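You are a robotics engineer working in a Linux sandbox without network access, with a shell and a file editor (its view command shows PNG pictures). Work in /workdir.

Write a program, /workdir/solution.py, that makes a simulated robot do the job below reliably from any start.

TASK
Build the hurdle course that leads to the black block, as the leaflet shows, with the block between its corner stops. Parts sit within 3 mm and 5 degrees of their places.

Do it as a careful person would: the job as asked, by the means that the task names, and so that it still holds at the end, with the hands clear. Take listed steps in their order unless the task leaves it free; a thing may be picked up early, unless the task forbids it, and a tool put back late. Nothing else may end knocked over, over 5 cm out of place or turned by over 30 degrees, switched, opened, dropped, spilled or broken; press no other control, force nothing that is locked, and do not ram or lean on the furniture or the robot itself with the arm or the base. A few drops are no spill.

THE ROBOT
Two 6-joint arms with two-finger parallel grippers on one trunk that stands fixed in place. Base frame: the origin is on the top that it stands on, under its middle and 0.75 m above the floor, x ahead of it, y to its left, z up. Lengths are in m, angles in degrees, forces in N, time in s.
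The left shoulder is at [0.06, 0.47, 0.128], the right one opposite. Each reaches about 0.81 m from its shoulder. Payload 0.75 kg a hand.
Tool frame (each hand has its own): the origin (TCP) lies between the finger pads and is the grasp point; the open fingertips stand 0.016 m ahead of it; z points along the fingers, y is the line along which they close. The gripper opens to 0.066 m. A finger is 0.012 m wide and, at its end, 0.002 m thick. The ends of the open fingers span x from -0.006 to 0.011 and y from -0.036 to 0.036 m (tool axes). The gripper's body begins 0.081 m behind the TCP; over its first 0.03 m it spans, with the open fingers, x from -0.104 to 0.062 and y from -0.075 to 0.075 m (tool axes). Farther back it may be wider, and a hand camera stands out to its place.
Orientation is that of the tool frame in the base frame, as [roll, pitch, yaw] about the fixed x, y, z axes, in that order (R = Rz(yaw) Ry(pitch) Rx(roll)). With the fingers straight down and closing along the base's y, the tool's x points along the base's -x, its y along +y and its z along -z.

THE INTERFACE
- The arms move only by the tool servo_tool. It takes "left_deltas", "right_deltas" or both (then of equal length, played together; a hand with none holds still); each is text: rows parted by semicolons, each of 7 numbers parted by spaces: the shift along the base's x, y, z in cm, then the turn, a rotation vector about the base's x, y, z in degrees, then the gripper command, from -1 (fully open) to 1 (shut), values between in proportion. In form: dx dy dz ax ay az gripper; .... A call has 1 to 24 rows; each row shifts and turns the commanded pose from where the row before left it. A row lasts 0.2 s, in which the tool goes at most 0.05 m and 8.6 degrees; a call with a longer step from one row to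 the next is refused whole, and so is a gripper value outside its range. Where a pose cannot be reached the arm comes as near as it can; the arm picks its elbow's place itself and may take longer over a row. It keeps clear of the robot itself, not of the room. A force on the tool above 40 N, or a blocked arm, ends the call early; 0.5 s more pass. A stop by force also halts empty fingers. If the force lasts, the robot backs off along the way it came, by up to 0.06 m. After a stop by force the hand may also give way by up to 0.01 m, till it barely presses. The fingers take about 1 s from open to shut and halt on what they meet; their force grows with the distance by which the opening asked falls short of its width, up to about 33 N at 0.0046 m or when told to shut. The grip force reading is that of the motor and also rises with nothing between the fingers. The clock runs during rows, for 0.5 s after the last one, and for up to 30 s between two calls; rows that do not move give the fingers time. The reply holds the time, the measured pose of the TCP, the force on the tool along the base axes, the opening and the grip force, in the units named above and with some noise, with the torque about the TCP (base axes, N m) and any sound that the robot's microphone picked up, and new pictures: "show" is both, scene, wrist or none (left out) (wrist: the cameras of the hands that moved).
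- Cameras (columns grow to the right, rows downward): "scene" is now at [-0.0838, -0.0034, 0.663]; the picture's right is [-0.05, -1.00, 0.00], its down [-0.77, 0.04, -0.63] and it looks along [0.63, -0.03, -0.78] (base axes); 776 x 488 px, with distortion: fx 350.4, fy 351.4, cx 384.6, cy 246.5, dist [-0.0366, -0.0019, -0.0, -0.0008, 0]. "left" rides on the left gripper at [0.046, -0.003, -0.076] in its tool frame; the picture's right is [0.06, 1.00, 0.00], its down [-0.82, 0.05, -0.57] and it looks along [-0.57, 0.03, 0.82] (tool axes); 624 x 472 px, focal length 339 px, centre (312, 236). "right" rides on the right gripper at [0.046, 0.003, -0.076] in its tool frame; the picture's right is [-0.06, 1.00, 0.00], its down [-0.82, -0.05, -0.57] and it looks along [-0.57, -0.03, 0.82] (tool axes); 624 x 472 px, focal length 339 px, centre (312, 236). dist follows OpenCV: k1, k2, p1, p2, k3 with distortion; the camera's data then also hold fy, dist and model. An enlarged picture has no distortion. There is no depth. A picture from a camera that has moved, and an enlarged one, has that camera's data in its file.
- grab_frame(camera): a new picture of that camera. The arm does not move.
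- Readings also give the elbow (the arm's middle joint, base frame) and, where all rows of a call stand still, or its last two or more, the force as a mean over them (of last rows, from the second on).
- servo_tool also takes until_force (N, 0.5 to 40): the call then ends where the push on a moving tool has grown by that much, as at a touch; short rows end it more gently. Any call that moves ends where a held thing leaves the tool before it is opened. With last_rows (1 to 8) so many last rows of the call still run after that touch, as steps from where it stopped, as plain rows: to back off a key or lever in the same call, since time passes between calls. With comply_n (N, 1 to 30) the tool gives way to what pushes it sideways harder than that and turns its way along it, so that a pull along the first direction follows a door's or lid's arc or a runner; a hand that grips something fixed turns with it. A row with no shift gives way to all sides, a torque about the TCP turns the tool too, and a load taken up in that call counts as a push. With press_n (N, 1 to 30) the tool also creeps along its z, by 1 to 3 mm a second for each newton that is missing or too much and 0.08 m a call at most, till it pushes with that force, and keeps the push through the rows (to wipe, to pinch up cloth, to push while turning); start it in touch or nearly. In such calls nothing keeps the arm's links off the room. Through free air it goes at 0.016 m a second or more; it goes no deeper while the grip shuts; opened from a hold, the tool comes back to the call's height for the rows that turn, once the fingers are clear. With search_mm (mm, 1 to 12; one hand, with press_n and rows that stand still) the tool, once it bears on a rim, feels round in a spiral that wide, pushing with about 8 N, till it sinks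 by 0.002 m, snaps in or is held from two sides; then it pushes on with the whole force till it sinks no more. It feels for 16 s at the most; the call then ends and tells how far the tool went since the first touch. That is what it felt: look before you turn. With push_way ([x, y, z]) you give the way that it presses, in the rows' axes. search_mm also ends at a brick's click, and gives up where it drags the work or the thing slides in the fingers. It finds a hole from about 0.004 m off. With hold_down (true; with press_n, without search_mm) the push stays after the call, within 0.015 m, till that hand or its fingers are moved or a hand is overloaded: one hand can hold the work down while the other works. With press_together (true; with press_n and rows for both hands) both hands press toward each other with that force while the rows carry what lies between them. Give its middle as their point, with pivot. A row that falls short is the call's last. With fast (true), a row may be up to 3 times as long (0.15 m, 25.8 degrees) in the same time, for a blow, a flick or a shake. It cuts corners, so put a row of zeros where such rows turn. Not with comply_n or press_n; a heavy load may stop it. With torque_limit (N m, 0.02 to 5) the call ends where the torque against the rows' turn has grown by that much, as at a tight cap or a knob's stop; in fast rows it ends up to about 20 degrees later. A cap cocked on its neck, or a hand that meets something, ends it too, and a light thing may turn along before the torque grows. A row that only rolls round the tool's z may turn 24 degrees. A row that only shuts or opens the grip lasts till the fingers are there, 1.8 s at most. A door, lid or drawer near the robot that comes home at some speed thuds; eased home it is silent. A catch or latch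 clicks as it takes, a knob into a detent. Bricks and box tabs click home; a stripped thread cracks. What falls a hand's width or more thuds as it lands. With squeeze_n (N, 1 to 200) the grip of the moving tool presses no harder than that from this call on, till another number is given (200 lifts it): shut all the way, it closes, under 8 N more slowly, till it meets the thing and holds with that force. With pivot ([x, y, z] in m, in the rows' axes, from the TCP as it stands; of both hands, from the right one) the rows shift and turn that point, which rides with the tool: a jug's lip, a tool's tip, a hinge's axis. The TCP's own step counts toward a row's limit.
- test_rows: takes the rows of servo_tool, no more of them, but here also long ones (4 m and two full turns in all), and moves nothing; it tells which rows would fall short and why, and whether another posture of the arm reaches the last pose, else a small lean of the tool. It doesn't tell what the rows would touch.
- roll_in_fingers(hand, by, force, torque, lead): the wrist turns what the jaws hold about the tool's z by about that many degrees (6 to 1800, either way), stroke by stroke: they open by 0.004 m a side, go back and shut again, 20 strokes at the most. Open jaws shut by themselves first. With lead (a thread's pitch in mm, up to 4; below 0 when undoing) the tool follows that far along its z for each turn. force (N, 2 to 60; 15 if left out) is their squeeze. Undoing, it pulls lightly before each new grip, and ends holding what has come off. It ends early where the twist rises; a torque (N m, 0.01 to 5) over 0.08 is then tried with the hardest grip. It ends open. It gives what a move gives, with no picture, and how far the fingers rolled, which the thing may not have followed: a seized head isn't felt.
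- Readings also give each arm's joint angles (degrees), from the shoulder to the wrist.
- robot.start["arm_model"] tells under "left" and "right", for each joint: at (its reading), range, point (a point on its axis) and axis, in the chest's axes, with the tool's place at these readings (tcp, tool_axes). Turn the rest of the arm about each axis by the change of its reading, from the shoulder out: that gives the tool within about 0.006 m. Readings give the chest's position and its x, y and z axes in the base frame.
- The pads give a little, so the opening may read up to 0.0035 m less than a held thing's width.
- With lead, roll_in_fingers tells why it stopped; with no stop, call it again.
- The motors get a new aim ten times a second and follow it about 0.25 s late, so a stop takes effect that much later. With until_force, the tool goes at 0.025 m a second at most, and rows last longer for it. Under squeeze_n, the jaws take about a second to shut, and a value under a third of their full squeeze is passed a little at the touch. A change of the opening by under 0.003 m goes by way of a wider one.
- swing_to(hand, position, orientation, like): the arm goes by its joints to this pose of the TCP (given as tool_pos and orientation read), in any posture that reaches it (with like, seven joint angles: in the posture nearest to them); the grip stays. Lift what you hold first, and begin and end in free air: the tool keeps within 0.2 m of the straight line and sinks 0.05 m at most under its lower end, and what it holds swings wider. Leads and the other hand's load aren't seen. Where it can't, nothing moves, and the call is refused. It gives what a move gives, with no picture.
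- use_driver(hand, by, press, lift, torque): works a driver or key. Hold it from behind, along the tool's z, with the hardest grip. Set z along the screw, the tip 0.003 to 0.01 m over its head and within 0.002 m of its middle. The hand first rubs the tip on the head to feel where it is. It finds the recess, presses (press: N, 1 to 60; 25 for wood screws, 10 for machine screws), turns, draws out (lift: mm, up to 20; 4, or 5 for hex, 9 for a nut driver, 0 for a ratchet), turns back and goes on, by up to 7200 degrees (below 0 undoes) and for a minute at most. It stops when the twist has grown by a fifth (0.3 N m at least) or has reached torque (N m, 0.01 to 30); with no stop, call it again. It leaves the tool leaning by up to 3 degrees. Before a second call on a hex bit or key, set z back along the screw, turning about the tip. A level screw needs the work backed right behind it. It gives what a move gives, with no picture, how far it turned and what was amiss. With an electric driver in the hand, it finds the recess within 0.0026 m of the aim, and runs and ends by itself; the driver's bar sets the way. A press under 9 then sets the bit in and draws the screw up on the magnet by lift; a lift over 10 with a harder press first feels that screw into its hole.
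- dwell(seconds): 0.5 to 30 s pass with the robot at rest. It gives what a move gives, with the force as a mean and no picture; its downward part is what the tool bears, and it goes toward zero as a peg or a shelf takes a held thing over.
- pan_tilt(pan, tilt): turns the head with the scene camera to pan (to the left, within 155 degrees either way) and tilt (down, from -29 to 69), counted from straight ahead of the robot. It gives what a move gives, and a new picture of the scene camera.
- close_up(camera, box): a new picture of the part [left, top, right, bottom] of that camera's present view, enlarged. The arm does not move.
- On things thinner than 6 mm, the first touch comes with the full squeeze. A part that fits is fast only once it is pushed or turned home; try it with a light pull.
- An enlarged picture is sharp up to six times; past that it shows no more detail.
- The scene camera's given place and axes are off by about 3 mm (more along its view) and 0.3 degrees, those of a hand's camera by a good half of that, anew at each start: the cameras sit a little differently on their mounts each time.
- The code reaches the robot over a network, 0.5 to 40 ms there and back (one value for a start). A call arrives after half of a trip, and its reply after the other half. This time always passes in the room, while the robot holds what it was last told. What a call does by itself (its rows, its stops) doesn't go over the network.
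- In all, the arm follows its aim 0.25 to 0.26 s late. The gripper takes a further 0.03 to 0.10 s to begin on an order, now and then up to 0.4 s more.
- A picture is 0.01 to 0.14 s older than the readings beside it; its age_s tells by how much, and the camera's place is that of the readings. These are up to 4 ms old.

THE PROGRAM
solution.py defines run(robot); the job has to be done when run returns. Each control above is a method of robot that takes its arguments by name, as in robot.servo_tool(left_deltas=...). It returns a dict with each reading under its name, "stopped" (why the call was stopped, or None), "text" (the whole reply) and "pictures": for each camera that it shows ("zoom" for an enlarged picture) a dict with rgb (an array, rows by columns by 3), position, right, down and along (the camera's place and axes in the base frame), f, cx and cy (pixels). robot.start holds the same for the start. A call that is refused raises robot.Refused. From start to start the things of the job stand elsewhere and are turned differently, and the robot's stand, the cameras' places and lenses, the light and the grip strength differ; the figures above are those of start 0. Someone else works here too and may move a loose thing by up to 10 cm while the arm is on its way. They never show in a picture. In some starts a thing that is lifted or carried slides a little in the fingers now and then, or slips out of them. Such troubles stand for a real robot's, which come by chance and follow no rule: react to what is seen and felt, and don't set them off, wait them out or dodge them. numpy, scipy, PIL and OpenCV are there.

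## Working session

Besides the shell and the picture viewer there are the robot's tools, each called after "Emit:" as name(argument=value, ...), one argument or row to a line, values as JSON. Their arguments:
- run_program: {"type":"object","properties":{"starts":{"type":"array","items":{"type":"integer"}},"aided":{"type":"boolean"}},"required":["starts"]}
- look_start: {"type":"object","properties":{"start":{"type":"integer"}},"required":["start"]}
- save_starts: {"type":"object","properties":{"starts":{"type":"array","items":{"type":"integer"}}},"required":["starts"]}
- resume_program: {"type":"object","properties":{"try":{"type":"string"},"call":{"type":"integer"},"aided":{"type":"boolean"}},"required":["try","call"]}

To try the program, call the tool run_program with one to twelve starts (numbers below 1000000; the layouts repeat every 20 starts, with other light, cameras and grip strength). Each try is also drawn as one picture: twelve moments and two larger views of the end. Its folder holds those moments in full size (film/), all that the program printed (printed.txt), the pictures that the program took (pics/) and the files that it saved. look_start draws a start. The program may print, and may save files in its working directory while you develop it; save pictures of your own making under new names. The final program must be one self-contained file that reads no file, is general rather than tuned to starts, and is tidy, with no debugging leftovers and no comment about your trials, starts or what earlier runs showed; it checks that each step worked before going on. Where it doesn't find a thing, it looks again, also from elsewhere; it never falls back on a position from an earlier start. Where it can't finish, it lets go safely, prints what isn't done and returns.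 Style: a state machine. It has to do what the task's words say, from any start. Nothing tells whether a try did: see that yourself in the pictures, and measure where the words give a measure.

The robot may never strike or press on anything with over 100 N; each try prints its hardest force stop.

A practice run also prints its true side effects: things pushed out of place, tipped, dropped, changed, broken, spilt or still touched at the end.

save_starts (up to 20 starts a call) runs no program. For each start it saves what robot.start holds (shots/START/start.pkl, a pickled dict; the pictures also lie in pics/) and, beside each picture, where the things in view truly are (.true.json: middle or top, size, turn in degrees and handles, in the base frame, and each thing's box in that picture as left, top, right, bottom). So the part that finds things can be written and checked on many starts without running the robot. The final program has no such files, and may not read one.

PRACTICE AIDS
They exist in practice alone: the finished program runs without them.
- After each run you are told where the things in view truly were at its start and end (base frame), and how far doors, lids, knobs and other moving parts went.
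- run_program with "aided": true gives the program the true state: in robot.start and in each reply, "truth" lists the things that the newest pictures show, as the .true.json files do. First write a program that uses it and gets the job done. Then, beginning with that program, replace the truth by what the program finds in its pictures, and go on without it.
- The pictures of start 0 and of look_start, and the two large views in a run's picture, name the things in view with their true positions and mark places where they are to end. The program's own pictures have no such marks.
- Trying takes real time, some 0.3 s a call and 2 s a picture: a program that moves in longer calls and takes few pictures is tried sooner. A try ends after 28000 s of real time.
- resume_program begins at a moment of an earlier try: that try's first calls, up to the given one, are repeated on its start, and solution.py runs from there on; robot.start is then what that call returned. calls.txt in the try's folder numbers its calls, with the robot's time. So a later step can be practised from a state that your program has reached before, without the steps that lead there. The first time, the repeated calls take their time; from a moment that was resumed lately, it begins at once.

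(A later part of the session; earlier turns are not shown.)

View /workdir/w/sheet8.png

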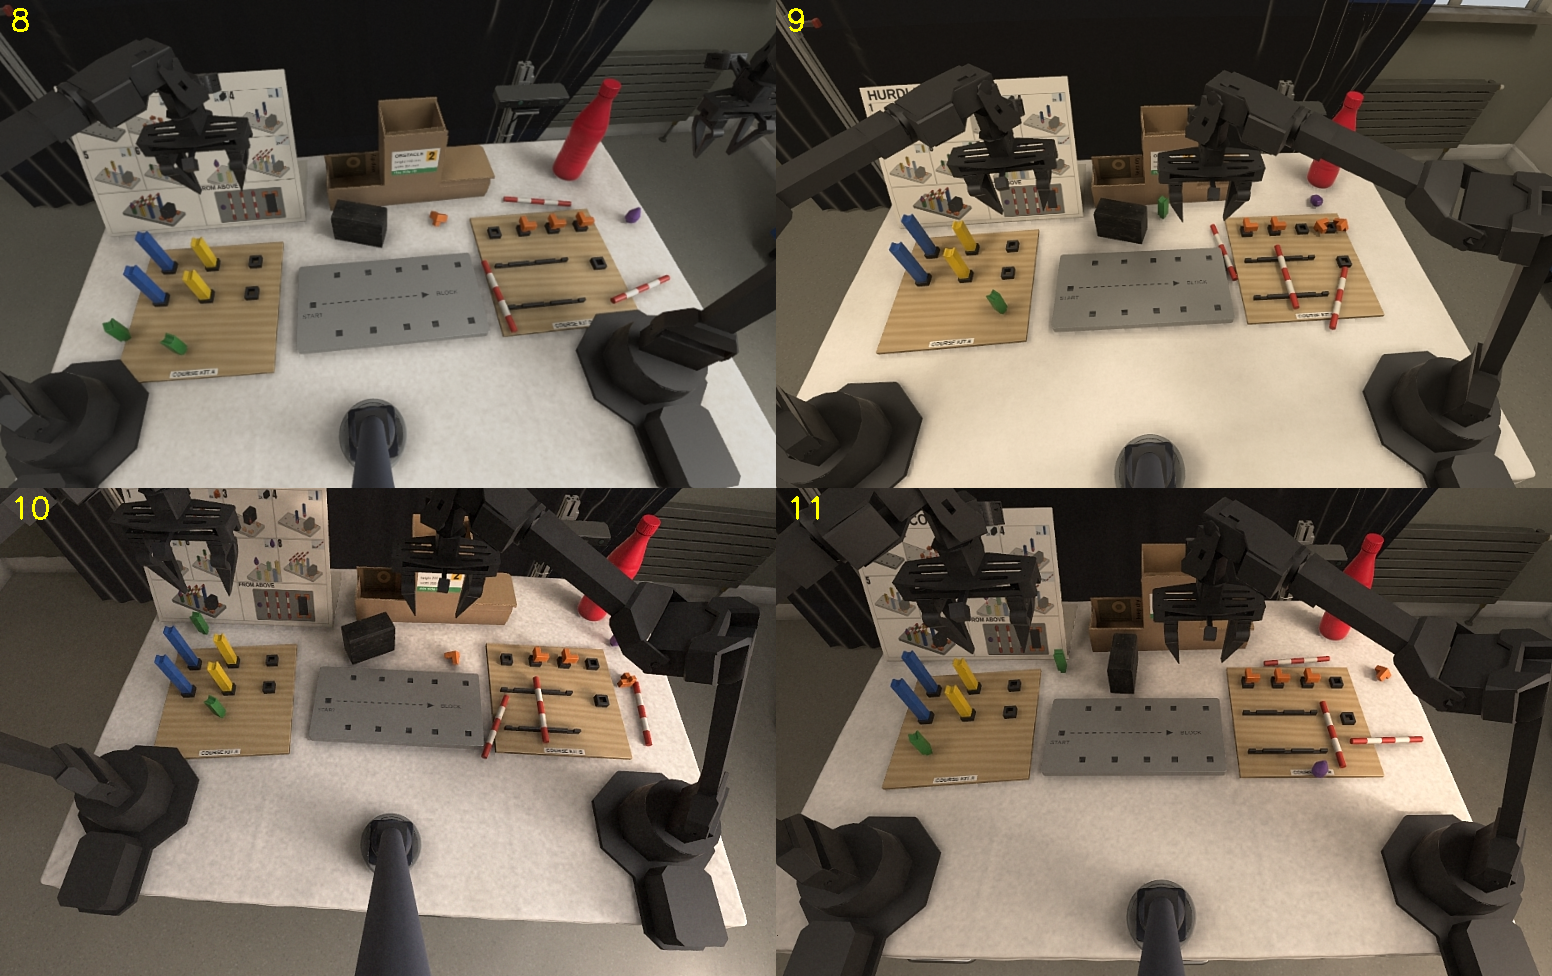

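View /workdir/w/sheet12.png

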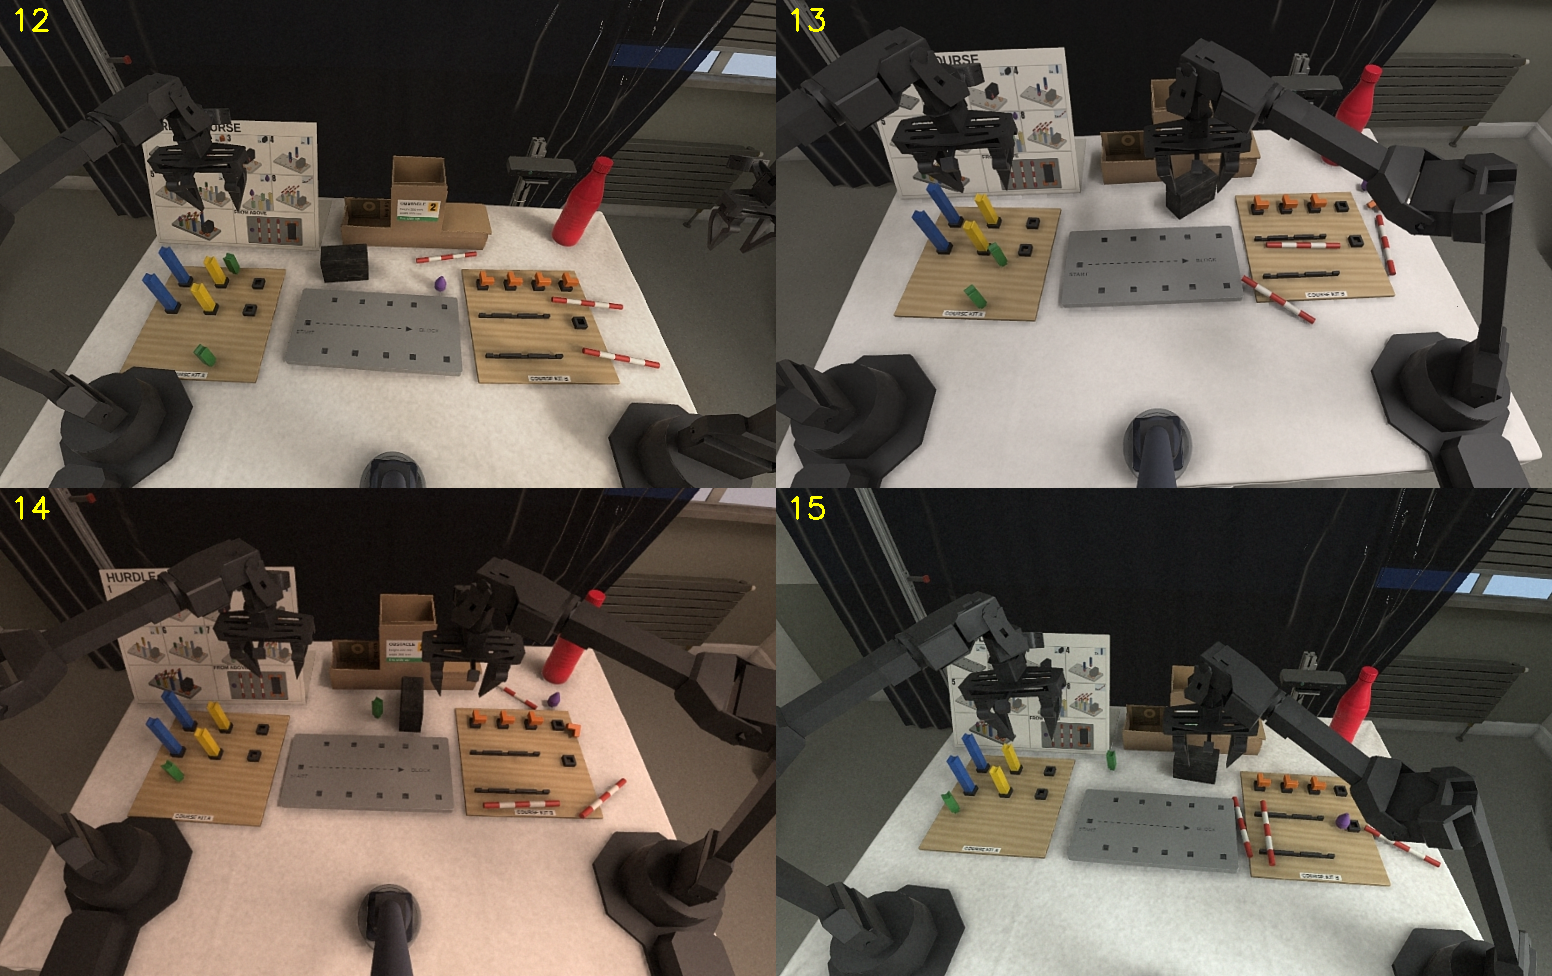

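View /workdir/w/sheet16.png

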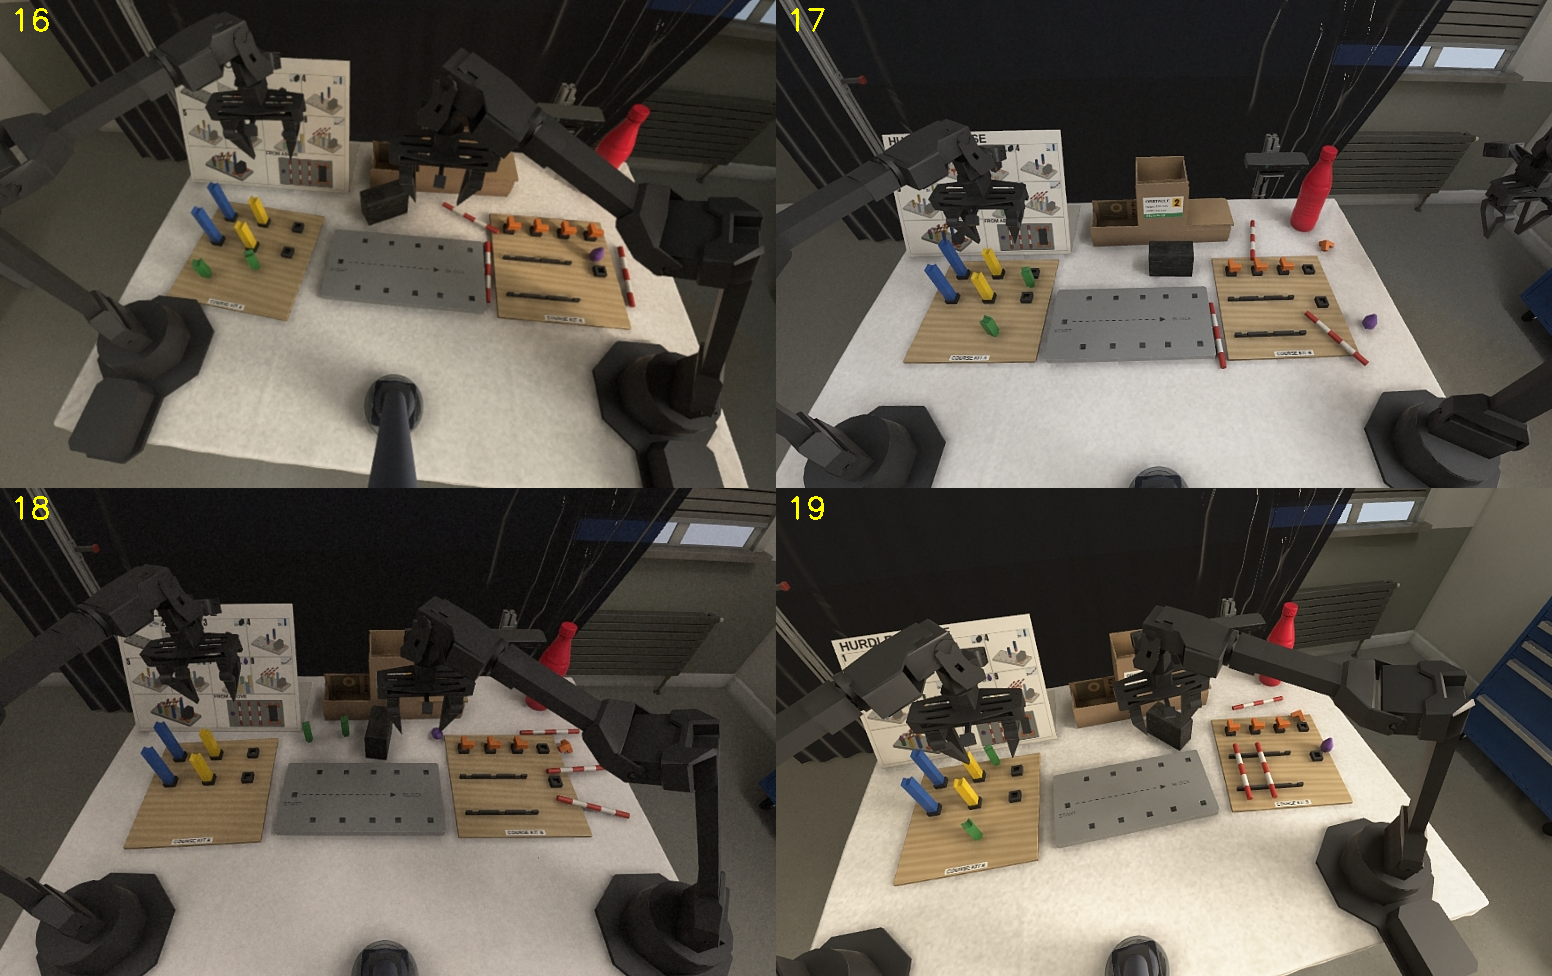

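```bash
cd /workdir; cat > solution.py <<'E'
import numpy as np, cv2, pickle, time
def proj(p,X):
    d=np.array(X)-p['position']; z=d@p['along']; x=d@p['right']/z; y=d@p['down']/z
    r=x*x+y*y; k=p.get('dist',[0,0]); s=1+k[0]*r+k[1]*r*r
    return p['cx']+p['f']*x*s, p['cy']+p['f']*y*s
def run(robot):
    r=robot.swing_to(hand='left',position=[0.2,0.62,0.25],orientation=[180,0,180]); print(r['text'])
    r=robot.swing_to(hand='right',position=[0.2,-0.62,0.25],orientation=[180,0,180]); print(r['text'])
    r=robot.pan_tilt(pan=25,tilt=35); print(r['text'])
    p=r['pictures']['scene']
    def zoom(X,w,h=None):
        u,v=proj(p,X); h=h or w
        z=robot.close_up(camera='scene',box=[int(u-w),int(v-h),int(u+w),int(v+h)])
        print(z['text'],{k:(v if k!='rgb' else v.shape) for k,v in z['pictures']['zoom'].items()})
    zoom([0.58,0.38,0.13],120,100)
    zoom([0.58,0.46,0.19],60,45)
    zoom([0.58,0.30,0.19],60,45)
    zoom([0.56,0.46,0.07],60,45)
    zoom([0.56,0.30,0.07],60,45)
    r=robot.pan_tilt(pan=0,tilt=52); p=r['pictures']['scene']
    zoom([0.33,0.0,0.02],100,60)
    for t in robot.start['truth']:
        print(t)
    zoom([0.42,-0.29,0.02],45,30)
    zoom([0.501,-0.397,0.01],20,15)
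    zoom([0.533,-0.184,0.02],20,15)
    zoom([0.49,0.04,0.03],20,15)
    zoom([0.41,0.43,0.06],55,40)
    zoom([0.484,-0.062,0.04],40,30)
E
```

```text
(no output)
```

Emit:
run_program(
  starts=[0],
  aided=true,
)

```text
start 0: the program ran to its end; ended at 7 s after 16 calls; force stops 0; side effects: none; picture: runs/003_start0/film.png
truly, at the start (base frame, m): corner stop middle [0.427, -0.225, 0.023], turned -97.0 degrees; corner stop middle [0.419, -0.287, 0.023], turned -97.0 degrees; corner stop middle [0.411, -0.351, 0.023], turned -97.0 degrees; corner stop middle [0.501, -0.397, 0.007], turned -27.0 degrees; block middle [0.484, -0.062, 0.038], turned -154.0 degrees; hurdle post middle [0.459, 0.472, 0.067], turned -101.0 degrees; hurdle post middle [0.39, 0.485, 0.067], turned -101.0 degrees; striped bar middle [0.23, -0.366, 0.014], turned 93.0 degrees; hurdle post middle [0.443, 0.388, 0.053], turned -101.0 degrees; hurdle post middle [0.374, 0.401, 0.053], turned -101.0 degrees; striped bar middle [0.281, -0.488, 0.006], turned 117.0 degrees; hurdle post middle [0.49, 0.04, 0.03], turned 174.0 degrees; hurdle post middle [0.324, 0.371, 0.038], turned 137.0 degrees; striped bar middle [0.548, -0.36, 0.006], turned -2.0 degrees; start cone middle [0.533, -0.184, 0.023], turned -164.0 degrees; drink bottle cap middle [0.631, -0.414, 0.228], turned -65.0 degrees
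truly, at the end (base frame, m): corner stop middle [0.427, -0.225, 0.023], turned -97.0 degrees; corner stop middle [0.419, -0.287, 0.023], turned -97.0 degrees; corner stop middle [0.411, -0.351, 0.023], turned -97.0 degrees; corner stop middle [0.501, -0.397, 0.007], turned -27.0 degrees; block middle [0.484, -0.062, 0.038], turned -154.0 degrees; hurdle post middle [0.459, 0.472, 0.067], turned -101.0 degrees; hurdle post middle [0.39, 0.485, 0.067], turned -101.0 degrees; striped bar middle [0.23, -0.366, 0.014], turned 93.0 degrees; hurdle post middle [0.443, 0.388, 0.053], turned -101.0 degrees; hurdle post middle [0.374, 0.401, 0.053], turned -101.0 degrees; striped bar middle [0.281, -0.488, 0.006], turned 117.0 degrees; hurdle post middle [0.49, 0.04, 0.03], turned 174.0 degrees; hurdle post middle [0.324, 0.371, 0.038], turned 137.0 degrees; striped bar middle [0.548, -0.36, 0.006], turned -2.0 degrees; start cone middle [0.533, -0.184, 0.023], turned -164.0 degrees; course parts board middle [0.359, 0.404, 0.01], turned -101.0 degrees
': 117.0, 'tilt': 171, 'foot_top_z': [-0.001, 0.013]}
{'name': 'hurdle post', 'centre': [0.49, 0.04, 0.03], 'size': [0.018, 0.018, 0.059], 'yaw': 174.0, 'tilt': 0, 'foot_top_z': [0.0, 0.059]}
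{'name': 'hurdle post', 'centre': [0.324, 0.371, 0.038], 'size': [0.018, 0.018, 0.059], 'yaw': 137.0, 'tilt': 0, 'foot_top_z': [0.008, 0.067]}
{'name': 'striped bar', 'centre': [0.548, -0.36, 0.006], 'size': [0.012, 0.15, 0.012], 'yaw': -2.0, 'tilt': 0, 'foot_top_z': [0.0, 0.012]}
{'name': 'start cone', 'centre': [0.533, -0.184, 0.023], 'size': [0.026, 0.026, 0.046], 'yaw': -164.0, 'tilt': 0, 'foot_top_z': [0.0, 0.046]}
{'name': 'drink bottle cap', 'centre': [0.631, -0.414, 0.228], 'size': [0.034, 0.034, 0.02], 'yaw': -65.0, 'tilt': 0, 'foot_top_z': [0.218, 0.238]}
8.07 times; it has an f, cx and cy of its own {'position': array([-0.0848, -0.    ,  0.6616]), 'right': array([ 0., -1.,  0.]), 'down': array([-0.787,  0.   , -0.617]), 'along': array([ 0.617,  0.   , -0.787]), 'f': 2829.2, 'cx': -615.8, 'cy': 255.9, 'age_s': 0.089, 'rgb': (487, 776, 3)}
14.32 times; it has an f, cx and cy of its own {'position': array([-0.0848, -0.    ,  0.6616]), 'right': array([ 0., -1.,  0.]), 'down': array([-0.787,  0.   , -0.617]), 'along': array([ 0.617,  0.   , -0.787]), 'f': 5018.1, 'cx': -1886.9, 'cy': 582.2, 'age_s': 0.076, 'rgb': (487, 776, 3)}
14.32 times; it has an f, cx and cy of its own {'position': array([-0.0848, -0.    ,  0.6616]), 'right': array([ 0., -1.,  0.]), 'down': array([-0.787,  0.   , -0.617]), 'along': array([ 0.617,  0.   , -0.787]), 'f': 5018.1, 'cx': -652.3, 'cy': 766.9, 'age_s': 0.096, 'rgb': (487, 776, 3)}
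14.32 times; it has an f, cx and cy of its own {'position': array([-0.0848, -0.    ,  0.6616]), 'right': array([ 0., -1.,  0.]), 'down': array([-0.787,  0.   , -0.617]), 'along': array([ 0.617,  0.   , -0.787]), 'f': 5018.1, 'cx': 625.8, 'cy': 622.0, 'age_s': 0.082, 'rgb': (487, 776, 3)}
6.00 times; it has an f, cx and cy of its own {'position': array([-0.0848, -0.    ,  0.6616]), 'right': array([ 0., -1.,  0.]), 'down': array([-0.787,  0.   , -0.617]), 'along': array([ 0.617,  0.   , -0.787]), 'f': 2102.4, 'cx': 1553.2, 'cy': 295.5, 'age_s': 0.079, 'rgb': (487, 776, 3)}
8.12 times; it has an f, cx and cy of its own {'position': array([-0.0848, -0.    ,  0.6616]), 'right': array([ 0., -1.,  0.]), 'down': array([-0.787,  0.   , -0.617]), 'along': array([ 0.617,  0.   , -0.787]), 'f': 2846.1, 'cx': 180.9, 'cy': 466.9, 'age_s': 0.099, 'rgb': (487, 776, 3)}
```

```bash
cd /workdir; ls runs/003_start0 runs/003_start0/pics; head -c 2500 runs/003_start0/printed.txt; cat runs/003_start0/calls.txt
```

```text
runs/003_start0:
calls.txt
film
film.png
pics
printed.txt
solution.py

runs/003_start0/pics:
000_left.json
000_left.png
000_right.json
000_right.png
000_scene.json
000_scene.png
003_scene.json
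003_scene.png
004_zoom.json
004_zoom.png
005_zoom.json
005_zoom.png
006_zoom.json
006_zoom.png
007_zoom.json
007_zoom.png
008_zoom.json
008_zoom.png
009_scene.json
009_scene.png
010_zoom.json
010_zoom.png
011_zoom.json
011_zoom.png
012_zoom.json
012_zoom.png
013_zoom.json
013_zoom.png
014_zoom.json
014_zoom.png
015_zoom.json
015_zoom.png
016_zoom.json
016_zoom.png
t: 2.6
left_tool_pos: [0.2023, 0.6205, 0.2467]
left_orientation: [-179.0, -0.7, 179.9]
left_wrist_force: [4.5, 4.0, 5.0]
left_torque: [-0.29, 0.16, 0.04]
left_gripper_width: 0.066
left_gripper_force: 0.1
left_joint angles: [-46.8, -27.9, 0.0, 113.0, 0.2, 96.1, -46.9]
left_elbow: [0.0002, 0.406, 0.4211]
right_tool_pos: [0.3855, -0.6325, 0.2016]
right_orientation: [179.2, -1.9, 179.9]
right_wrist_force: [2.9, -2.2, 1.6]
right_torque: [0.11, 0.12, 0.0]
right_gripper_width: 0.066
right_gripper_force: 0.0
right_joint angles: [-26.5, 2.3, 0.0, 92.3, -0.1, 87.5, -26.4]
right_elbow: [0.1241, -0.502, 0.4251]
chest position: [-0.0, 0.0001, 0.128]
chest axes: [[1.0, 0.0, 0.0], [0.0, 1.0, 0.0], [0.0, 0.0, 1.0]]
head pan, tilt: [-2.6, 50.8]
t: 3.9
left_tool_pos: [0.202, 0.6206, 0.2465]
left_orientation: [-179.0, -0.7, -180.0]
left_wrist_force: [5.7, 4.7, 4.9]
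left_torque: [-0.25, 0.12, 0.03]
left_gripper_width: 0.066
left_gripper_force: 0.1
left_joint angles: [-46.9, -27.9, 0.0, 113.1, 0.2, 96.0, -47.0]
left_elbow: [0.0002, 0.406, 0.4211]
right_tool_pos: [0.2033, -0.623, 0.2468]
right_orientation: [179.5, -0.6, -179.9]
right_wrist_force: [6.5, -5.3, 3.7]
right_torque: [-0.27, -0.16, -0.02]
right_gripper_width: 0.066
right_gripper_force: 0.2
right_joint angles: [-46.8, -27.6, 0.0, 112.8, -0.1, 95.7, -46.9]
right_elbow: [0.001, -0.407, 0.421]
chest position: [-0.0, 0.0001, 0.128]
chest axes: [[1.0, -0.0001, 0.0], [0.0001, 1.0, 0.0], [0.0, 0.0, 1.0]]
head pan, tilt: [-2.6, 50.8]
t: 5.2
left_tool_pos: [0.2019, 0.6205, 0.2463]
left_orientation: [-179.0, -0.7, -180.0]
left_wrist_force: [4.8, 3.7, 4.0]
left_torque: [-0.2, 0.14, 0.04]
left_gripper_width: 0.066
left_gripper_force: 0.0
left_joint angles: [-46.9, -27.9, 0.0, 113.1, 0.2, 96.0, -47.0]
left_elbow: [0.0002, 0.406, 0.4211]
right_tool_pos: [0.2021, -0.6226, 0.2463]
right_orientation: [179.4, -0.7, 180.0]
right_wrist_force: [6.2, -4.0, 4.2]
right_torque: [-0.28, -0.14, 0.0]
right_gripper_width: 0.066
right_gripper_force: 0.1
right_joint angles: [-47.0, -27.8, 0.0, 113.1, -0.1, 95.7, -47.0]
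right_elbow: [0.0001, -0.4059, 0.4209]
chest position: [-0.0, 0.0001, 0.128]
chest axes: [[1.0, 0.0, 0.0], [0.0, 1.0, 0.0], [0.0, 0.0, 1.0]]
head pan, tilt: [25.0, 35.0]
2.42 times; it has an f, cx and cy of its own {'position': array([-0.0801,  0.0372,  0.6858]), 'right': array([ 0.4219, -0.9067,  0.    ]), 'down': array([-0.5204, -0.2421, -0.8189]), 'along': array([ 0.7424,  0.3454, -0.574 ]), 'f': 849.4, 'cx': 418.6, 'cy': 217.9, '1 2.6 s swing_to
2 3.9 s swing_to
3 5.2 s pan_tilt
4 5.2 s close_up
5 5.3 s close_up
6 5.3 s close_up
7 5.3 s close_up
8 5.3 s close_up
9 6.7 s pan_tilt
10 6.7 s close_up
11 6.7 s close_up
12 6.7 s close_up
13 6.7 s close_up
14 6.8 s close_up
15 6.8 s close_up
16 6.8 s close_up
```

View /workdir/runs/003_start0/pics/004_zoom.png

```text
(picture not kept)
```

```bash
cd /workdir; cat > w/tile.py <<'E'
import sys,cv2,numpy as np
# usage: tile.py out ncols scale files...
out=sys.argv[1]; n=int(sys.argv[2]); sc=float(sys.argv[3]); fs=sys.argv[4:]
ims=[cv2.imread(f) for f in fs]
H=max(i.shape[0] for i in ims); W=max(i.shape[1] for i in ims)
T=[]
for f,i in zip(fs,ims):
    c=np.zeros((H,W,3),np.uint8); c[:i.shape[0],:i.shape[1]]=i
    c=cv2.resize(c,None,fx=sc,fy=sc,interpolation=cv2.INTER_AREA if sc<1 else cv2.INTER_CUBIC)
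    cv2.putText(c,f.split('/')[-1][:-4],(4,14),0,0.5,(0,255,255),1)
    T.append(c)
while len(T)%n: T.append(np.zeros_like(T[0]))
cv2.imwrite(out,np.vstack([np.hstack(T[k:k+n]) for k in range(0,len(T),n)]))
E
P=runs/003_start0/pics; python3 w/tile.py w/a.png 2 1 $P/00[5-8]_zoom.png;  python3 w/tile.py w/b.png 2 1 $P/01[1-6]_zoom.png
```

```text
(no output)
```

View /workdir/w/a.png

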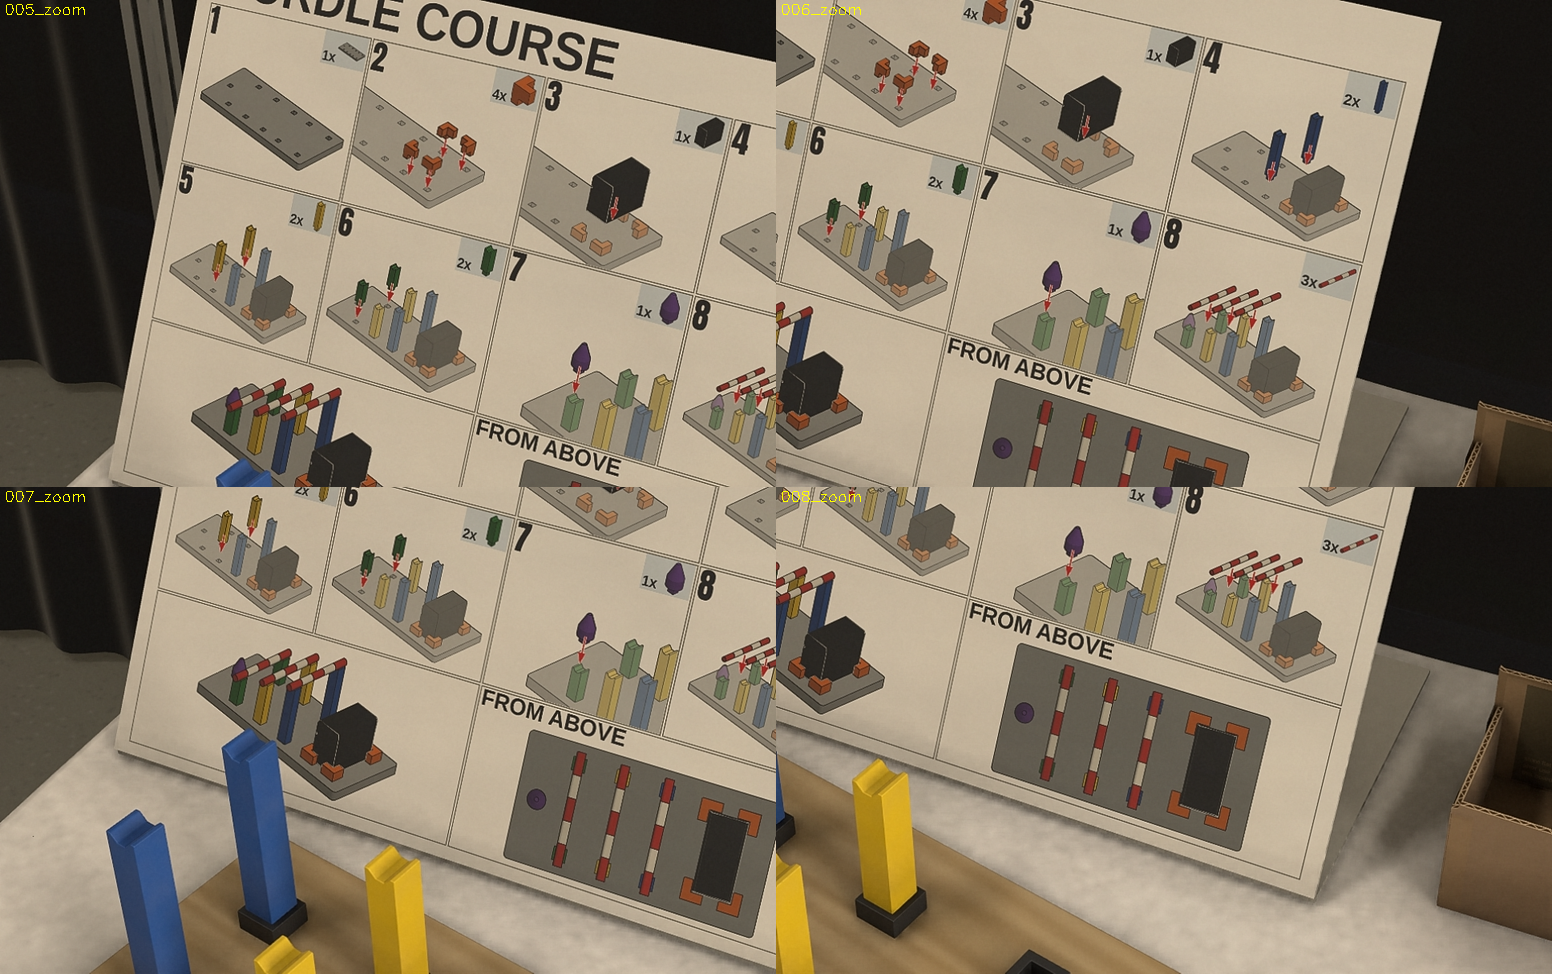

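View /workdir/w/b.png

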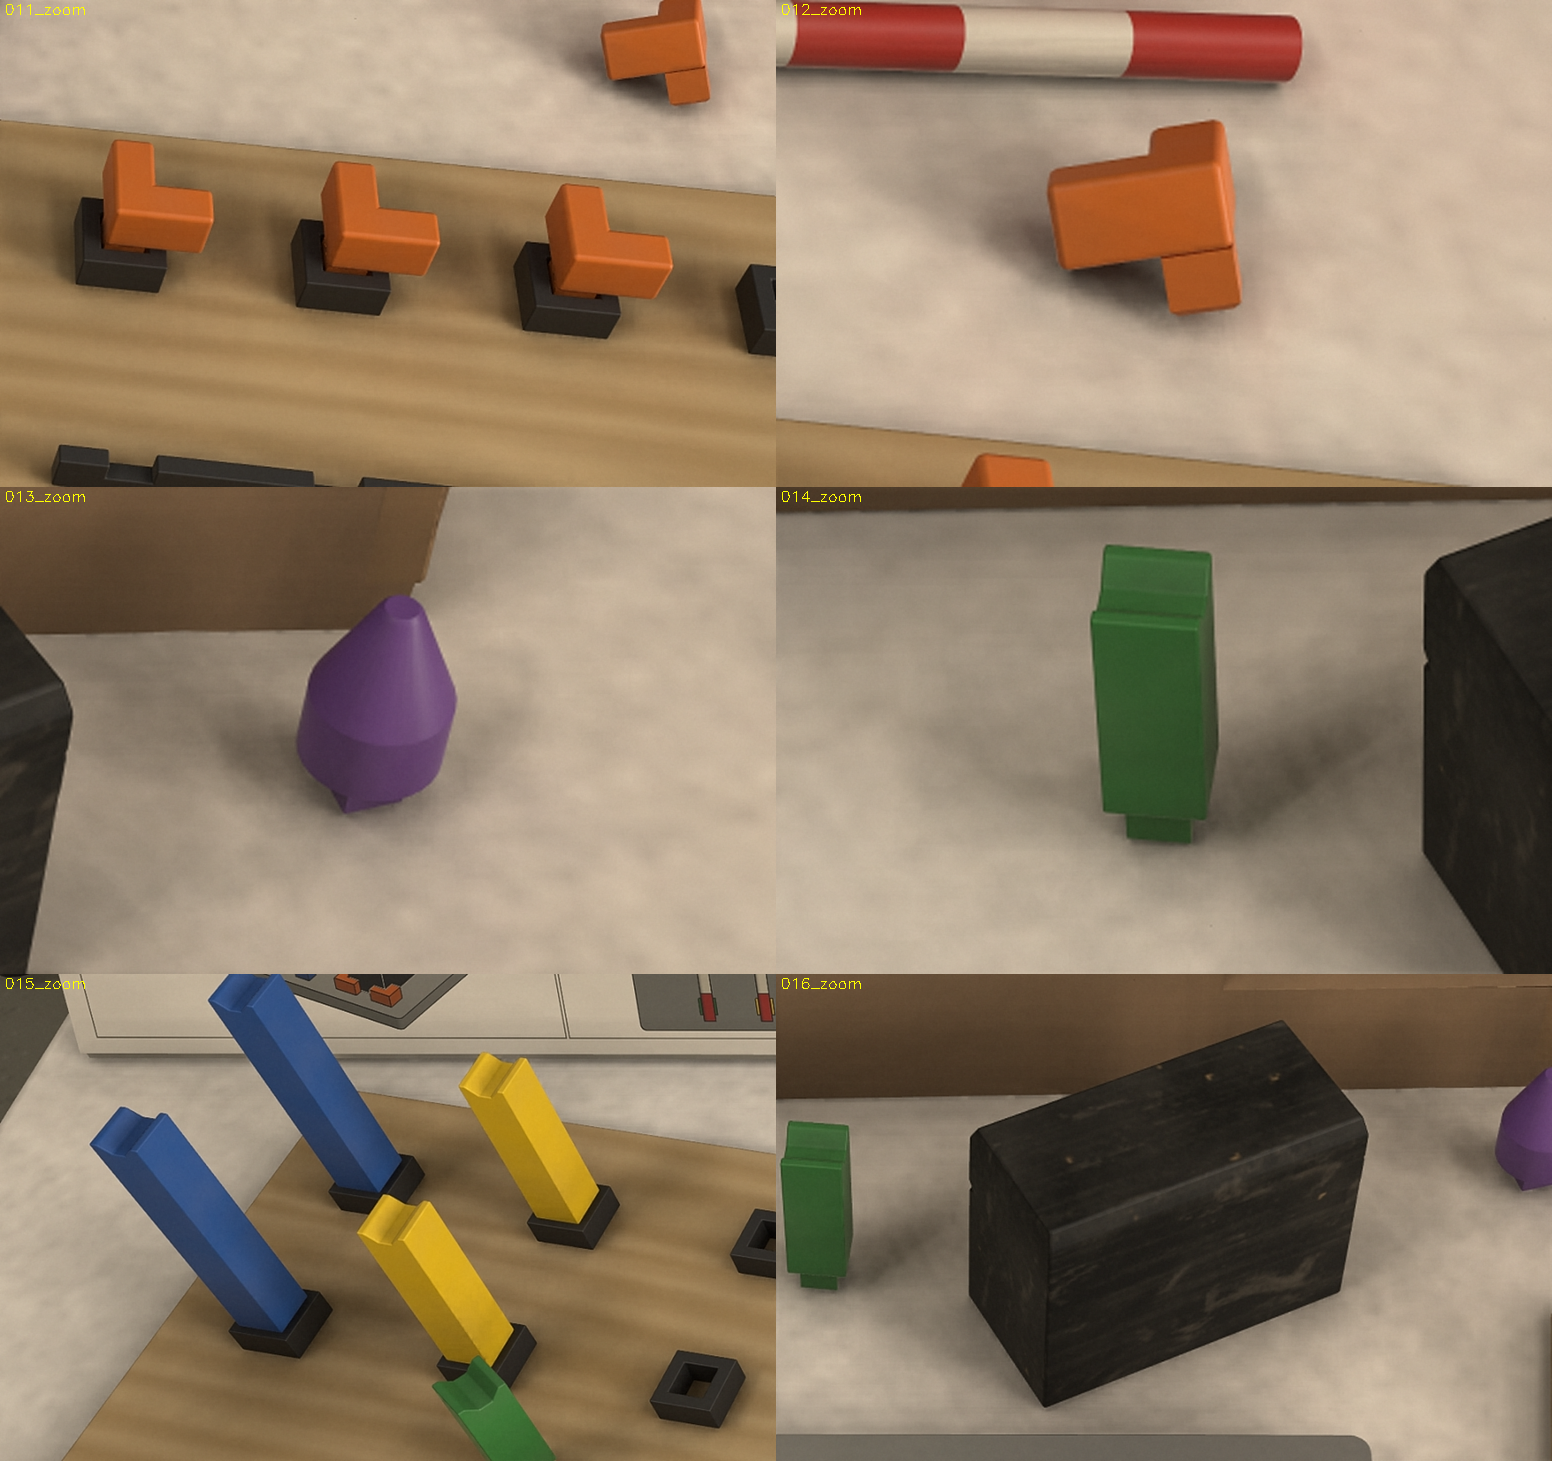

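View /workdir/runs/003_start0/pics/010_zoom.png

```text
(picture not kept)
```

View /workdir/runs/003_start0/film.png

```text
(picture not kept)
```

```bash
cd /workdir; cat > solution.py <<'E'
import numpy as np, cv2, pickle, time, os, sys
from scipy.spatial.transform import Rotation as Rot
def proj(p,X):
    d=np.array(X)-p['position']; z=d@p['along']; x=d@p['right']/z; y=d@p['down']/z
    r=x*x+y*y; k=p.get('dist',[0,0]); s=1+k[0]*r+k[1]*r*r
    return p['cx']+p['f']*x*s, p['cy']+p['f']*y*s
LOG=[]
def run(robot):
    T0=time.time()
    print(os.getcwd(), sys.version, cv2.__version__, os.cpu_count(), os.path.exists('/workdir/w/tile.py'), file=open('env.txt','w'))
    out=open('out.txt','w')
    def rec(tag,r):
        d={k:v for k,v in r.items() if k not in('pictures',)}
        d['tag']=tag; d['wall']=time.time()-T0; LOG.append(d)
        return r
    def show(tag,r,h='right'):
        rec(tag,r)
        print(tag,'%.1f'%(time.time()-T0),r['t'],r[h+'_tool_pos'],r[h+'_orientation'],r[h+'_wrist_force'],r[h+'_gripper_width'],r['stopped'],file=out)
    robot.swing_to(hand='left',position=[0.2,0.62,0.25],orientation=[180,0,180])
    r=robot.pan_tilt(pan=0,tilt=50); p=r['pictures']['scene']
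    def zoom(X,w,h=None):
        u,v=proj(p,X); h=h or w*0.63
        return rec('zoom',robot.close_up(camera='scene',box=[int(u-w),int(v-h),int(u+w),int(v+h)]))
    # gripper shape against the table
    for yaw in (180,90):
        r=robot.swing_to(hand='right',position=[0.25,-0.1,0.10],orientation=[180,0,yaw]); show('swing',r)
        zoom([0.25,-0.1,0.18],130)
    r=robot.swing_to(hand='right',position=[0.25,0.0,0.15],orientation=[90,0,180]); show('swing',r)
    zoom([0.25,-0.07,0.15],130)
    r=robot.swing_to(hand='right',position=[0.25,0.0,0.15],orientation=[0,-90,-90]); show('swing',r)
    zoom([0.25,-0.07,0.15],130)
    r=robot.swing_to(hand='right',position=[0.30,-0.05,0.12],orientation=[180,0,180]); show('swing',r)
    def mv(rows,tag='mv',**k):
        r=robot.servo_tool(right_deltas=';'.join(' '.join('%.4f'%x for x in row) for row in rows),**k); show(tag,r); return r
    for i in range(3): mv([[0,0,0,0,0,0,-1]],'zero')
    for ax in range(3):
        for s in (1,-1):
            for i in range(8):
                row=[0]*6+[-1]; row[ax]=0.1*s
                mv([row],f'ax{ax}{s:+d}')
    show('dwell',robot.dwell(seconds=3))
    for g in (-0.5,0,0.5,0.8,1):
        mv([[0,0,0,0,0,0,g]],f'g{g}',show='wrist')
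    mv([[0,0,0,0,0,0,-1]])
    pickle.dump(LOG,open('log.pkl','wb'))
    out.close()
E
```

```text
(no output)
```

Emit:
run_program(
  starts=[0],
)

```text
start 0: the program ran to its end; ended at 65 s after 69 calls; force stops 0; side effects: none; picture: runs/004_start0/film.png
truly, at the start (base frame, m): corner stop middle [0.427, -0.225, 0.023], turned -97.0 degrees; corner stop middle [0.419, -0.287, 0.023], turned -97.0 degrees; corner stop middle [0.411, -0.351, 0.023], turned -97.0 degrees; corner stop middle [0.501, -0.397, 0.007], turned -27.0 degrees; block middle [0.484, -0.062, 0.038], turned -154.0 degrees; hurdle post middle [0.459, 0.472, 0.067], turned -101.0 degrees; hurdle post middle [0.39, 0.485, 0.067], turned -101.0 degrees; striped bar middle [0.23, -0.366, 0.014], turned 93.0 degrees; hurdle post middle [0.443, 0.388, 0.053], turned -101.0 degrees; hurdle post middle [0.374, 0.401, 0.053], turned -101.0 degrees; striped bar middle [0.281, -0.488, 0.006], turned 117.0 degrees; hurdle post middle [0.49, 0.04, 0.03], turned 174.0 degrees; hurdle post middle [0.324, 0.371, 0.038], turned 137.0 degrees; striped bar middle [0.548, -0.36, 0.006], turned -2.0 degrees; start cone middle [0.533, -0.184, 0.023], turned -164.0 degrees; drink bottle cap middle [0.631, -0.414, 0.228], turned -65.0 degrees
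truly, at the end (base frame, m): corner stop middle [0.427, -0.225, 0.023], turned -97.0 degrees; corner stop middle [0.419, -0.287, 0.023], turned -97.0 degrees; corner stop middle [0.411, -0.351, 0.023], turned -97.0 degrees; corner stop middle [0.501, -0.397, 0.007], turned -27.0 degrees; block middle [0.484, -0.062, 0.038], turned -154.0 degrees; hurdle post middle [0.459, 0.472, 0.067], turned -101.0 degrees; hurdle post middle [0.39, 0.485, 0.067], turned -101.0 degrees; striped bar middle [0.23, -0.366, 0.014], turned 93.0 degrees; hurdle post middle [0.443, 0.388, 0.053], turned -101.0 degrees; hurdle post middle [0.374, 0.401, 0.053], turned -101.0 degrees; striped bar middle [0.281, -0.488, 0.006], turned 117.0 degrees; hurdle post middle [0.49, 0.04, 0.03], turned 174.0 degrees; hurdle post middle [0.324, 0.371, 0.038], turned 137.0 degrees; striped bar middle [0.548, -0.36, 0.006], turned -2.0 degrees; start cone middle [0.533, -0.184, 0.023], turned -164.0 degrees; course plate middle [0.33, 0.05, 0.009], turned -90.0 degrees
```

```bash
cd /workdir; d=$(ls -d runs/*| tail -1); ls $d $d/pics; cat $d/env.txt $d/out.txt
```

```text
runs/004_start0:
calls.txt
env.txt
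film
film.png
log.pkl
out.txt
pics
printed.txt
solution.py

runs/004_start0/pics:
000_left.json
000_left.png
000_right.json
000_right.png
000_scene.json
000_scene.png
002_scene.json
002_scene.png
004_zoom.json
004_zoom.png
006_zoom.json
006_zoom.png
009_zoom.json
009_zoom.png
011_zoom.json
011_zoom.png
073_right.json
073_right.png
074_right.json
074_right.png
075_right.json
075_right.png
076_right.json
076_right.png
077_right.json
077_right.png
/workdir/runs/004_start0 3.13.15 (main, Aug  5 2026, 12:25:43) [GCC 15.3.0] 4.12.0 2 True
swing 3.2 6.1 [0.2512, -0.1009, 0.0997] [-179.9, -0.2, -180.0] [1.2, 2.8, 5.2] 0.066 None
swing 4.8 8.0 [0.2493, -0.1003, 0.0968] [-179.7, 0.3, 90.3] [0.5, 0.1, 2.3] 0.066 None
swing 7.2 11.3 [0.2503, 0.0012, 0.1484] [90.4, -0.3, -180.0] [1.2, 2.9, 3.9] 0.066 None
swing 10.0 15.4 [0.2502, 0.0002, 0.1468] [-153.2, -89.4, 63.2] [-0.5, 0.7, 4.8] 0.066 None
swing 12.3 18.9 [0.3001, -0.0531, 0.1132] [-179.1, -0.2, -179.9] [-6.6, -13.9, -4.1] 0.066 None
zero 12.9 19.6 [0.3001, -0.0529, 0.1132] [-179.1, -0.2, -179.9] [-6.4, -13.8, -3.6] 0.066 None
zero 13.3 20.4 [0.3001, -0.0528, 0.1133] [-179.1, -0.2, -179.9] [-5.9, -12.3, -2.5] 0.066 None
zero 13.6 21.1 [0.3001, -0.0527, 0.1134] [-179.1, -0.2, -179.9] [-5.5, -10.8, -2.8] 0.066 None
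ax0+1 13.9 21.8 [0.3002, -0.0526, 0.1134] [-179.1, -0.2, -179.9] [-4.5, -8.1, -2.6] 0.066 None
ax0+1 14.2 22.5 [0.3, -0.0523, 0.1135] [-179.1, -0.2, -179.9] [-8.1, -14.4, -3.6] 0.066 None
ax0+1 14.6 23.2 [0.3009, -0.0527, 0.1136] [-179.1, -0.2, -180.0] [-8.4, -13.1, -3.2] 0.066 None
ax0+1 14.9 23.9 [0.3017, -0.0521, 0.1136] [-179.1, -0.2, 179.9] [-7.9, -13.7, -3.1] 0.066 None
ax0+1 15.2 24.6 [0.3038, -0.0511, 0.1131] [-179.1, -0.2, 179.9] [-7.9, -13.2, -2.8] 0.066 None
ax0+1 15.8 25.3 [0.3043, -0.0513, 0.1132] [-179.1, -0.2, 179.9] [-7.8, -11.9, -2.8] 0.066 None
ax0+1 16.1 26.0 [0.3046, -0.0515, 0.1136] [-179.1, -0.2, 179.9] [-7.3, -12.5, -4.5] 0.066 None
ax0+1 16.5 26.7 [0.3056, -0.0518, 0.1133] [-179.1, -0.2, 179.9] [-7.4, -11.1, -2.9] 0.066 None
ax0-1 16.8 27.6 [0.3057, -0.0517, 0.1134] [-179.1, -0.2, 179.9] [-7.6, -11.5, -2.9] 0.066 None
ax0-1 17.1 28.3 [0.3058, -0.0517, 0.1134] [-179.1, -0.2, 179.9] [-3.5, -5.1, 0.5] 0.066 None
ax0-1 17.4 29.0 [0.3054, -0.0514, 0.1134] [-179.1, -0.2, -180.0] [-0.6, -1.0, 1.3] 0.066 None
ax0-1 17.7 29.7 [0.3052, -0.0514, 0.1133] [-179.1, -0.2, -180.0] [0.2, -1.4, 0.5] 0.066 None
ax0-1 18.4 30.4 [0.3037, -0.051, 0.1128] [-179.1, -0.3, -179.9] [3.8, 6.9, 3.5] 0.066 None
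ax0-1 18.6 31.1 [0.3025, -0.0516, 0.1116] [-178.9, -0.4, -179.9] [4.4, 7.1, 3.8] 0.066 None
ax0-1 18.9 31.8 [0.3012, -0.0507, 0.1115] [-178.9, -0.4, -179.9] [4.5, 8.9, 3.5] 0.066 None
ax0-1 19.2 32.5 [0.3011, -0.0508, 0.1113] [-178.9, -0.4, -179.9] [4.7, 7.7, 3.2] 0.066 None
ax1+1 19.5 33.2 [0.3007, -0.0506, 0.1109] [-178.8, -0.4, -179.9] [2.6, 3.9, 1.7] 0.066 None
ax1+1 19.8 33.9 [0.2997, -0.0503, 0.1109] [-178.8, -0.4, -179.9] [-1.0, -2.6, 0.5] 0.066 None
ax1+1 20.2 34.6 [0.2997, -0.0502, 0.111] [-178.8, -0.4, -179.9] [-3.6, -7.7, -2.5] 0.066 None
ax1+1 20.5 35.4 [0.2996, -0.0498, 0.1114] [-178.9, -0.4, -179.9] [-7.0, -12.5, -2.2] 0.066 None
ax1+1 21.2 36.1 [0.3002, -0.0487, 0.1129] [-179.1, -0.2, -179.9] [-6.5, -14.1, -4.5] 0.066 None
ax1+1 21.5 36.8 [0.2998, -0.0474, 0.1136] [-179.2, -0.2, -179.9] [-7.7, -14.9, -3.7] 0.066 None
ax1+1 21.7 37.5 [0.2997, -0.0467, 0.1135] [-179.2, -0.2, -179.9] [-7.7, -13.9, -3.3] 0.066 None
ax1+1 22.0 38.2 [0.3001, -0.0451, 0.1136] [-179.1, -0.3, -179.9] [-7.3, -13.8, -3.8] 0.066 None
ax1-1 22.3 38.9 [0.3001, -0.045, 0.1136] [-179.1, -0.3, -179.9] [-1.0, -3.6, 0.1] 0.066 None
ax1-1 22.6 39.6 [0.3001, -0.045, 0.1135] [-179.1, -0.3, -179.9] [0.8, 2.1, 3.4] 0.066 None
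ax1-1 22.9 40.3 [0.2998, -0.0457, 0.1127] [-179.0, -0.3, -179.9] [3.1, 6.8, 4.3] 0.066 None
ax1-1 23.1 41.0 [0.2993, -0.0465, 0.111] [-178.8, -0.4, -179.9] [5.2, 8.6, 3.4] 0.066 None
ax1-1 23.9 41.8 [0.2991, -0.0469, 0.1101] [-178.7, -0.5, -179.9] [4.9, 7.8, 3.5] 0.066 None
ax1-1 24.1 42.5 [0.2991, -0.0474, 0.1095] [-178.7, -0.5, -179.9] [5.3, 8.7, 3.5] 0.066 None
ax1-1 24.4 43.2 [0.299, -0.0492, 0.1068] [-178.4, -0.7, 180.0] [6.3, 10.5, 2.6] 0.066 None
ax1-1 24.7 43.9 [0.2999, -0.0497, 0.1063] [-178.4, -0.7, 179.9] [5.4, 10.5, 3.0] 0.066 None
ax2+1 25.0 44.6 [0.2994, -0.0504, 0.1056] [-178.3, -0.7, 179.9] [5.5, 11.5, 1.3] 0.066 None
ax2+1 25.2 45.3 [0.2994, -0.0505, 0.1056] [-178.3, -0.8, 179.9] [3.9, 7.2, -0.1] 0.066 None
ax2+1 25.5 46.0 [0.2994, -0.0506, 0.1056] [-178.3, -0.8, 179.9] [1.5, 4.7, -1.8] 0.066 None
ax2+1 25.8 46.7 [0.2992, -0.0509, 0.1058] [-178.2, -0.8, 179.9] [1.6, 2.9, -2.9] 0.066 None
ax2+1 26.4 47.4 [0.2987, -0.0519, 0.1062] [-177.9, -0.9, 179.9] [1.1, 1.2, -4.3] 0.066 None
ax2+1 26.7 48.1 [0.2986, -0.052, 0.1064] [-177.9, -1.0, 179.9] [0.9, 1.7, -2.9] 0.066 None
ax2+1 26.9 48.9 [0.2986, -0.0522, 0.1066] [-177.8, -1.0, 179.9] [-0.2, -0.1, -4.9] 0.066 None
ax2+1 27.2 49.6 [0.2985, -0.0526, 0.1069] [-177.7, -1.1, 179.9] [-3.3, -3.6, -6.2] 0.066 None
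ax2-1 27.5 50.3 [0.2985, -0.0526, 0.1071] [-177.7, -1.1, 179.9] [-2.5, -3.8, -5.5] 0.066 None
ax2-1 27.7 51.0 [0.2985, -0.0525, 0.1074] [-177.8, -1.0, 179.9] [0.1, 0.3, -2.6] 0.066 None
ax2-1 28.0 51.7 [0.2987, -0.0523, 0.1075] [-177.8, -1.0, 179.9] [2.4, 4.6, -0.2] 0.066 None
ax2-1 28.3 52.4 [0.2989, -0.052, 0.1076] [-177.9, -0.9, 179.9] [2.0, 4.7, 0.4] 0.066 None
ax2-1 29.0 53.1 [0.2992, -0.0515, 0.1077] [-178.1, -0.9, 179.9] [3.9, 6.2, 0.5] 0.066 None
ax2-1 29.2 53.8 [0.2994, -0.051, 0.1077] [-178.3, -0.8, 179.9] [5.2, 8.6, 1.7] 0.066 None
ax2-1 29.5 54.5 [0.2997, -0.0507, 0.107] [-178.4, -0.7, 179.9] [5.8, 11.1, 3.5] 0.066 None
ax2-1 29.8 55.2 [0.2998, -0.0506, 0.1069] [-178.4, -0.7, 179.9] [6.7, 10.7, 2.5] 0.066 None
dwell 30.9 58.8 [0.2996, -0.0511, 0.1066] [-178.4, -0.7, 179.9] [4.4, 7.7, 1.7] 0.066 None
g-0.5 32.0 59.7 [0.2988, -0.0506, 0.1069] [-178.5, -0.9, 179.9] [-1.1, -2.5, -2.4] 0.05 None
g0 32.8 60.6 [0.2988, -0.0506, 0.1067] [-178.5, -0.9, 179.9] [5.2, 10.5, 3.1] 0.033 None
g0.5 33.5 61.5 [0.2989, -0.0506, 0.1065] [-178.5, -0.8, 179.9] [5.9, 9.6, 3.1] 0.016 None
g0.8 34.3 62.4 [0.299, -0.0508, 0.1062] [-178.5, -0.8, 179.9] [4.8, 9.6, 2.7] 0.006 None
g1 35.1 63.3 [0.299, -0.051, 0.1061] [-178.5, -0.8, 179.9] [4.5, 7.8, 1.1] 0.0 None
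mv 35.7 65.3 [0.2986, -0.0512, 0.1063] [-178.4, -0.9, 179.9] [-4.4, -8.3, -2.9] 0.066 None
```

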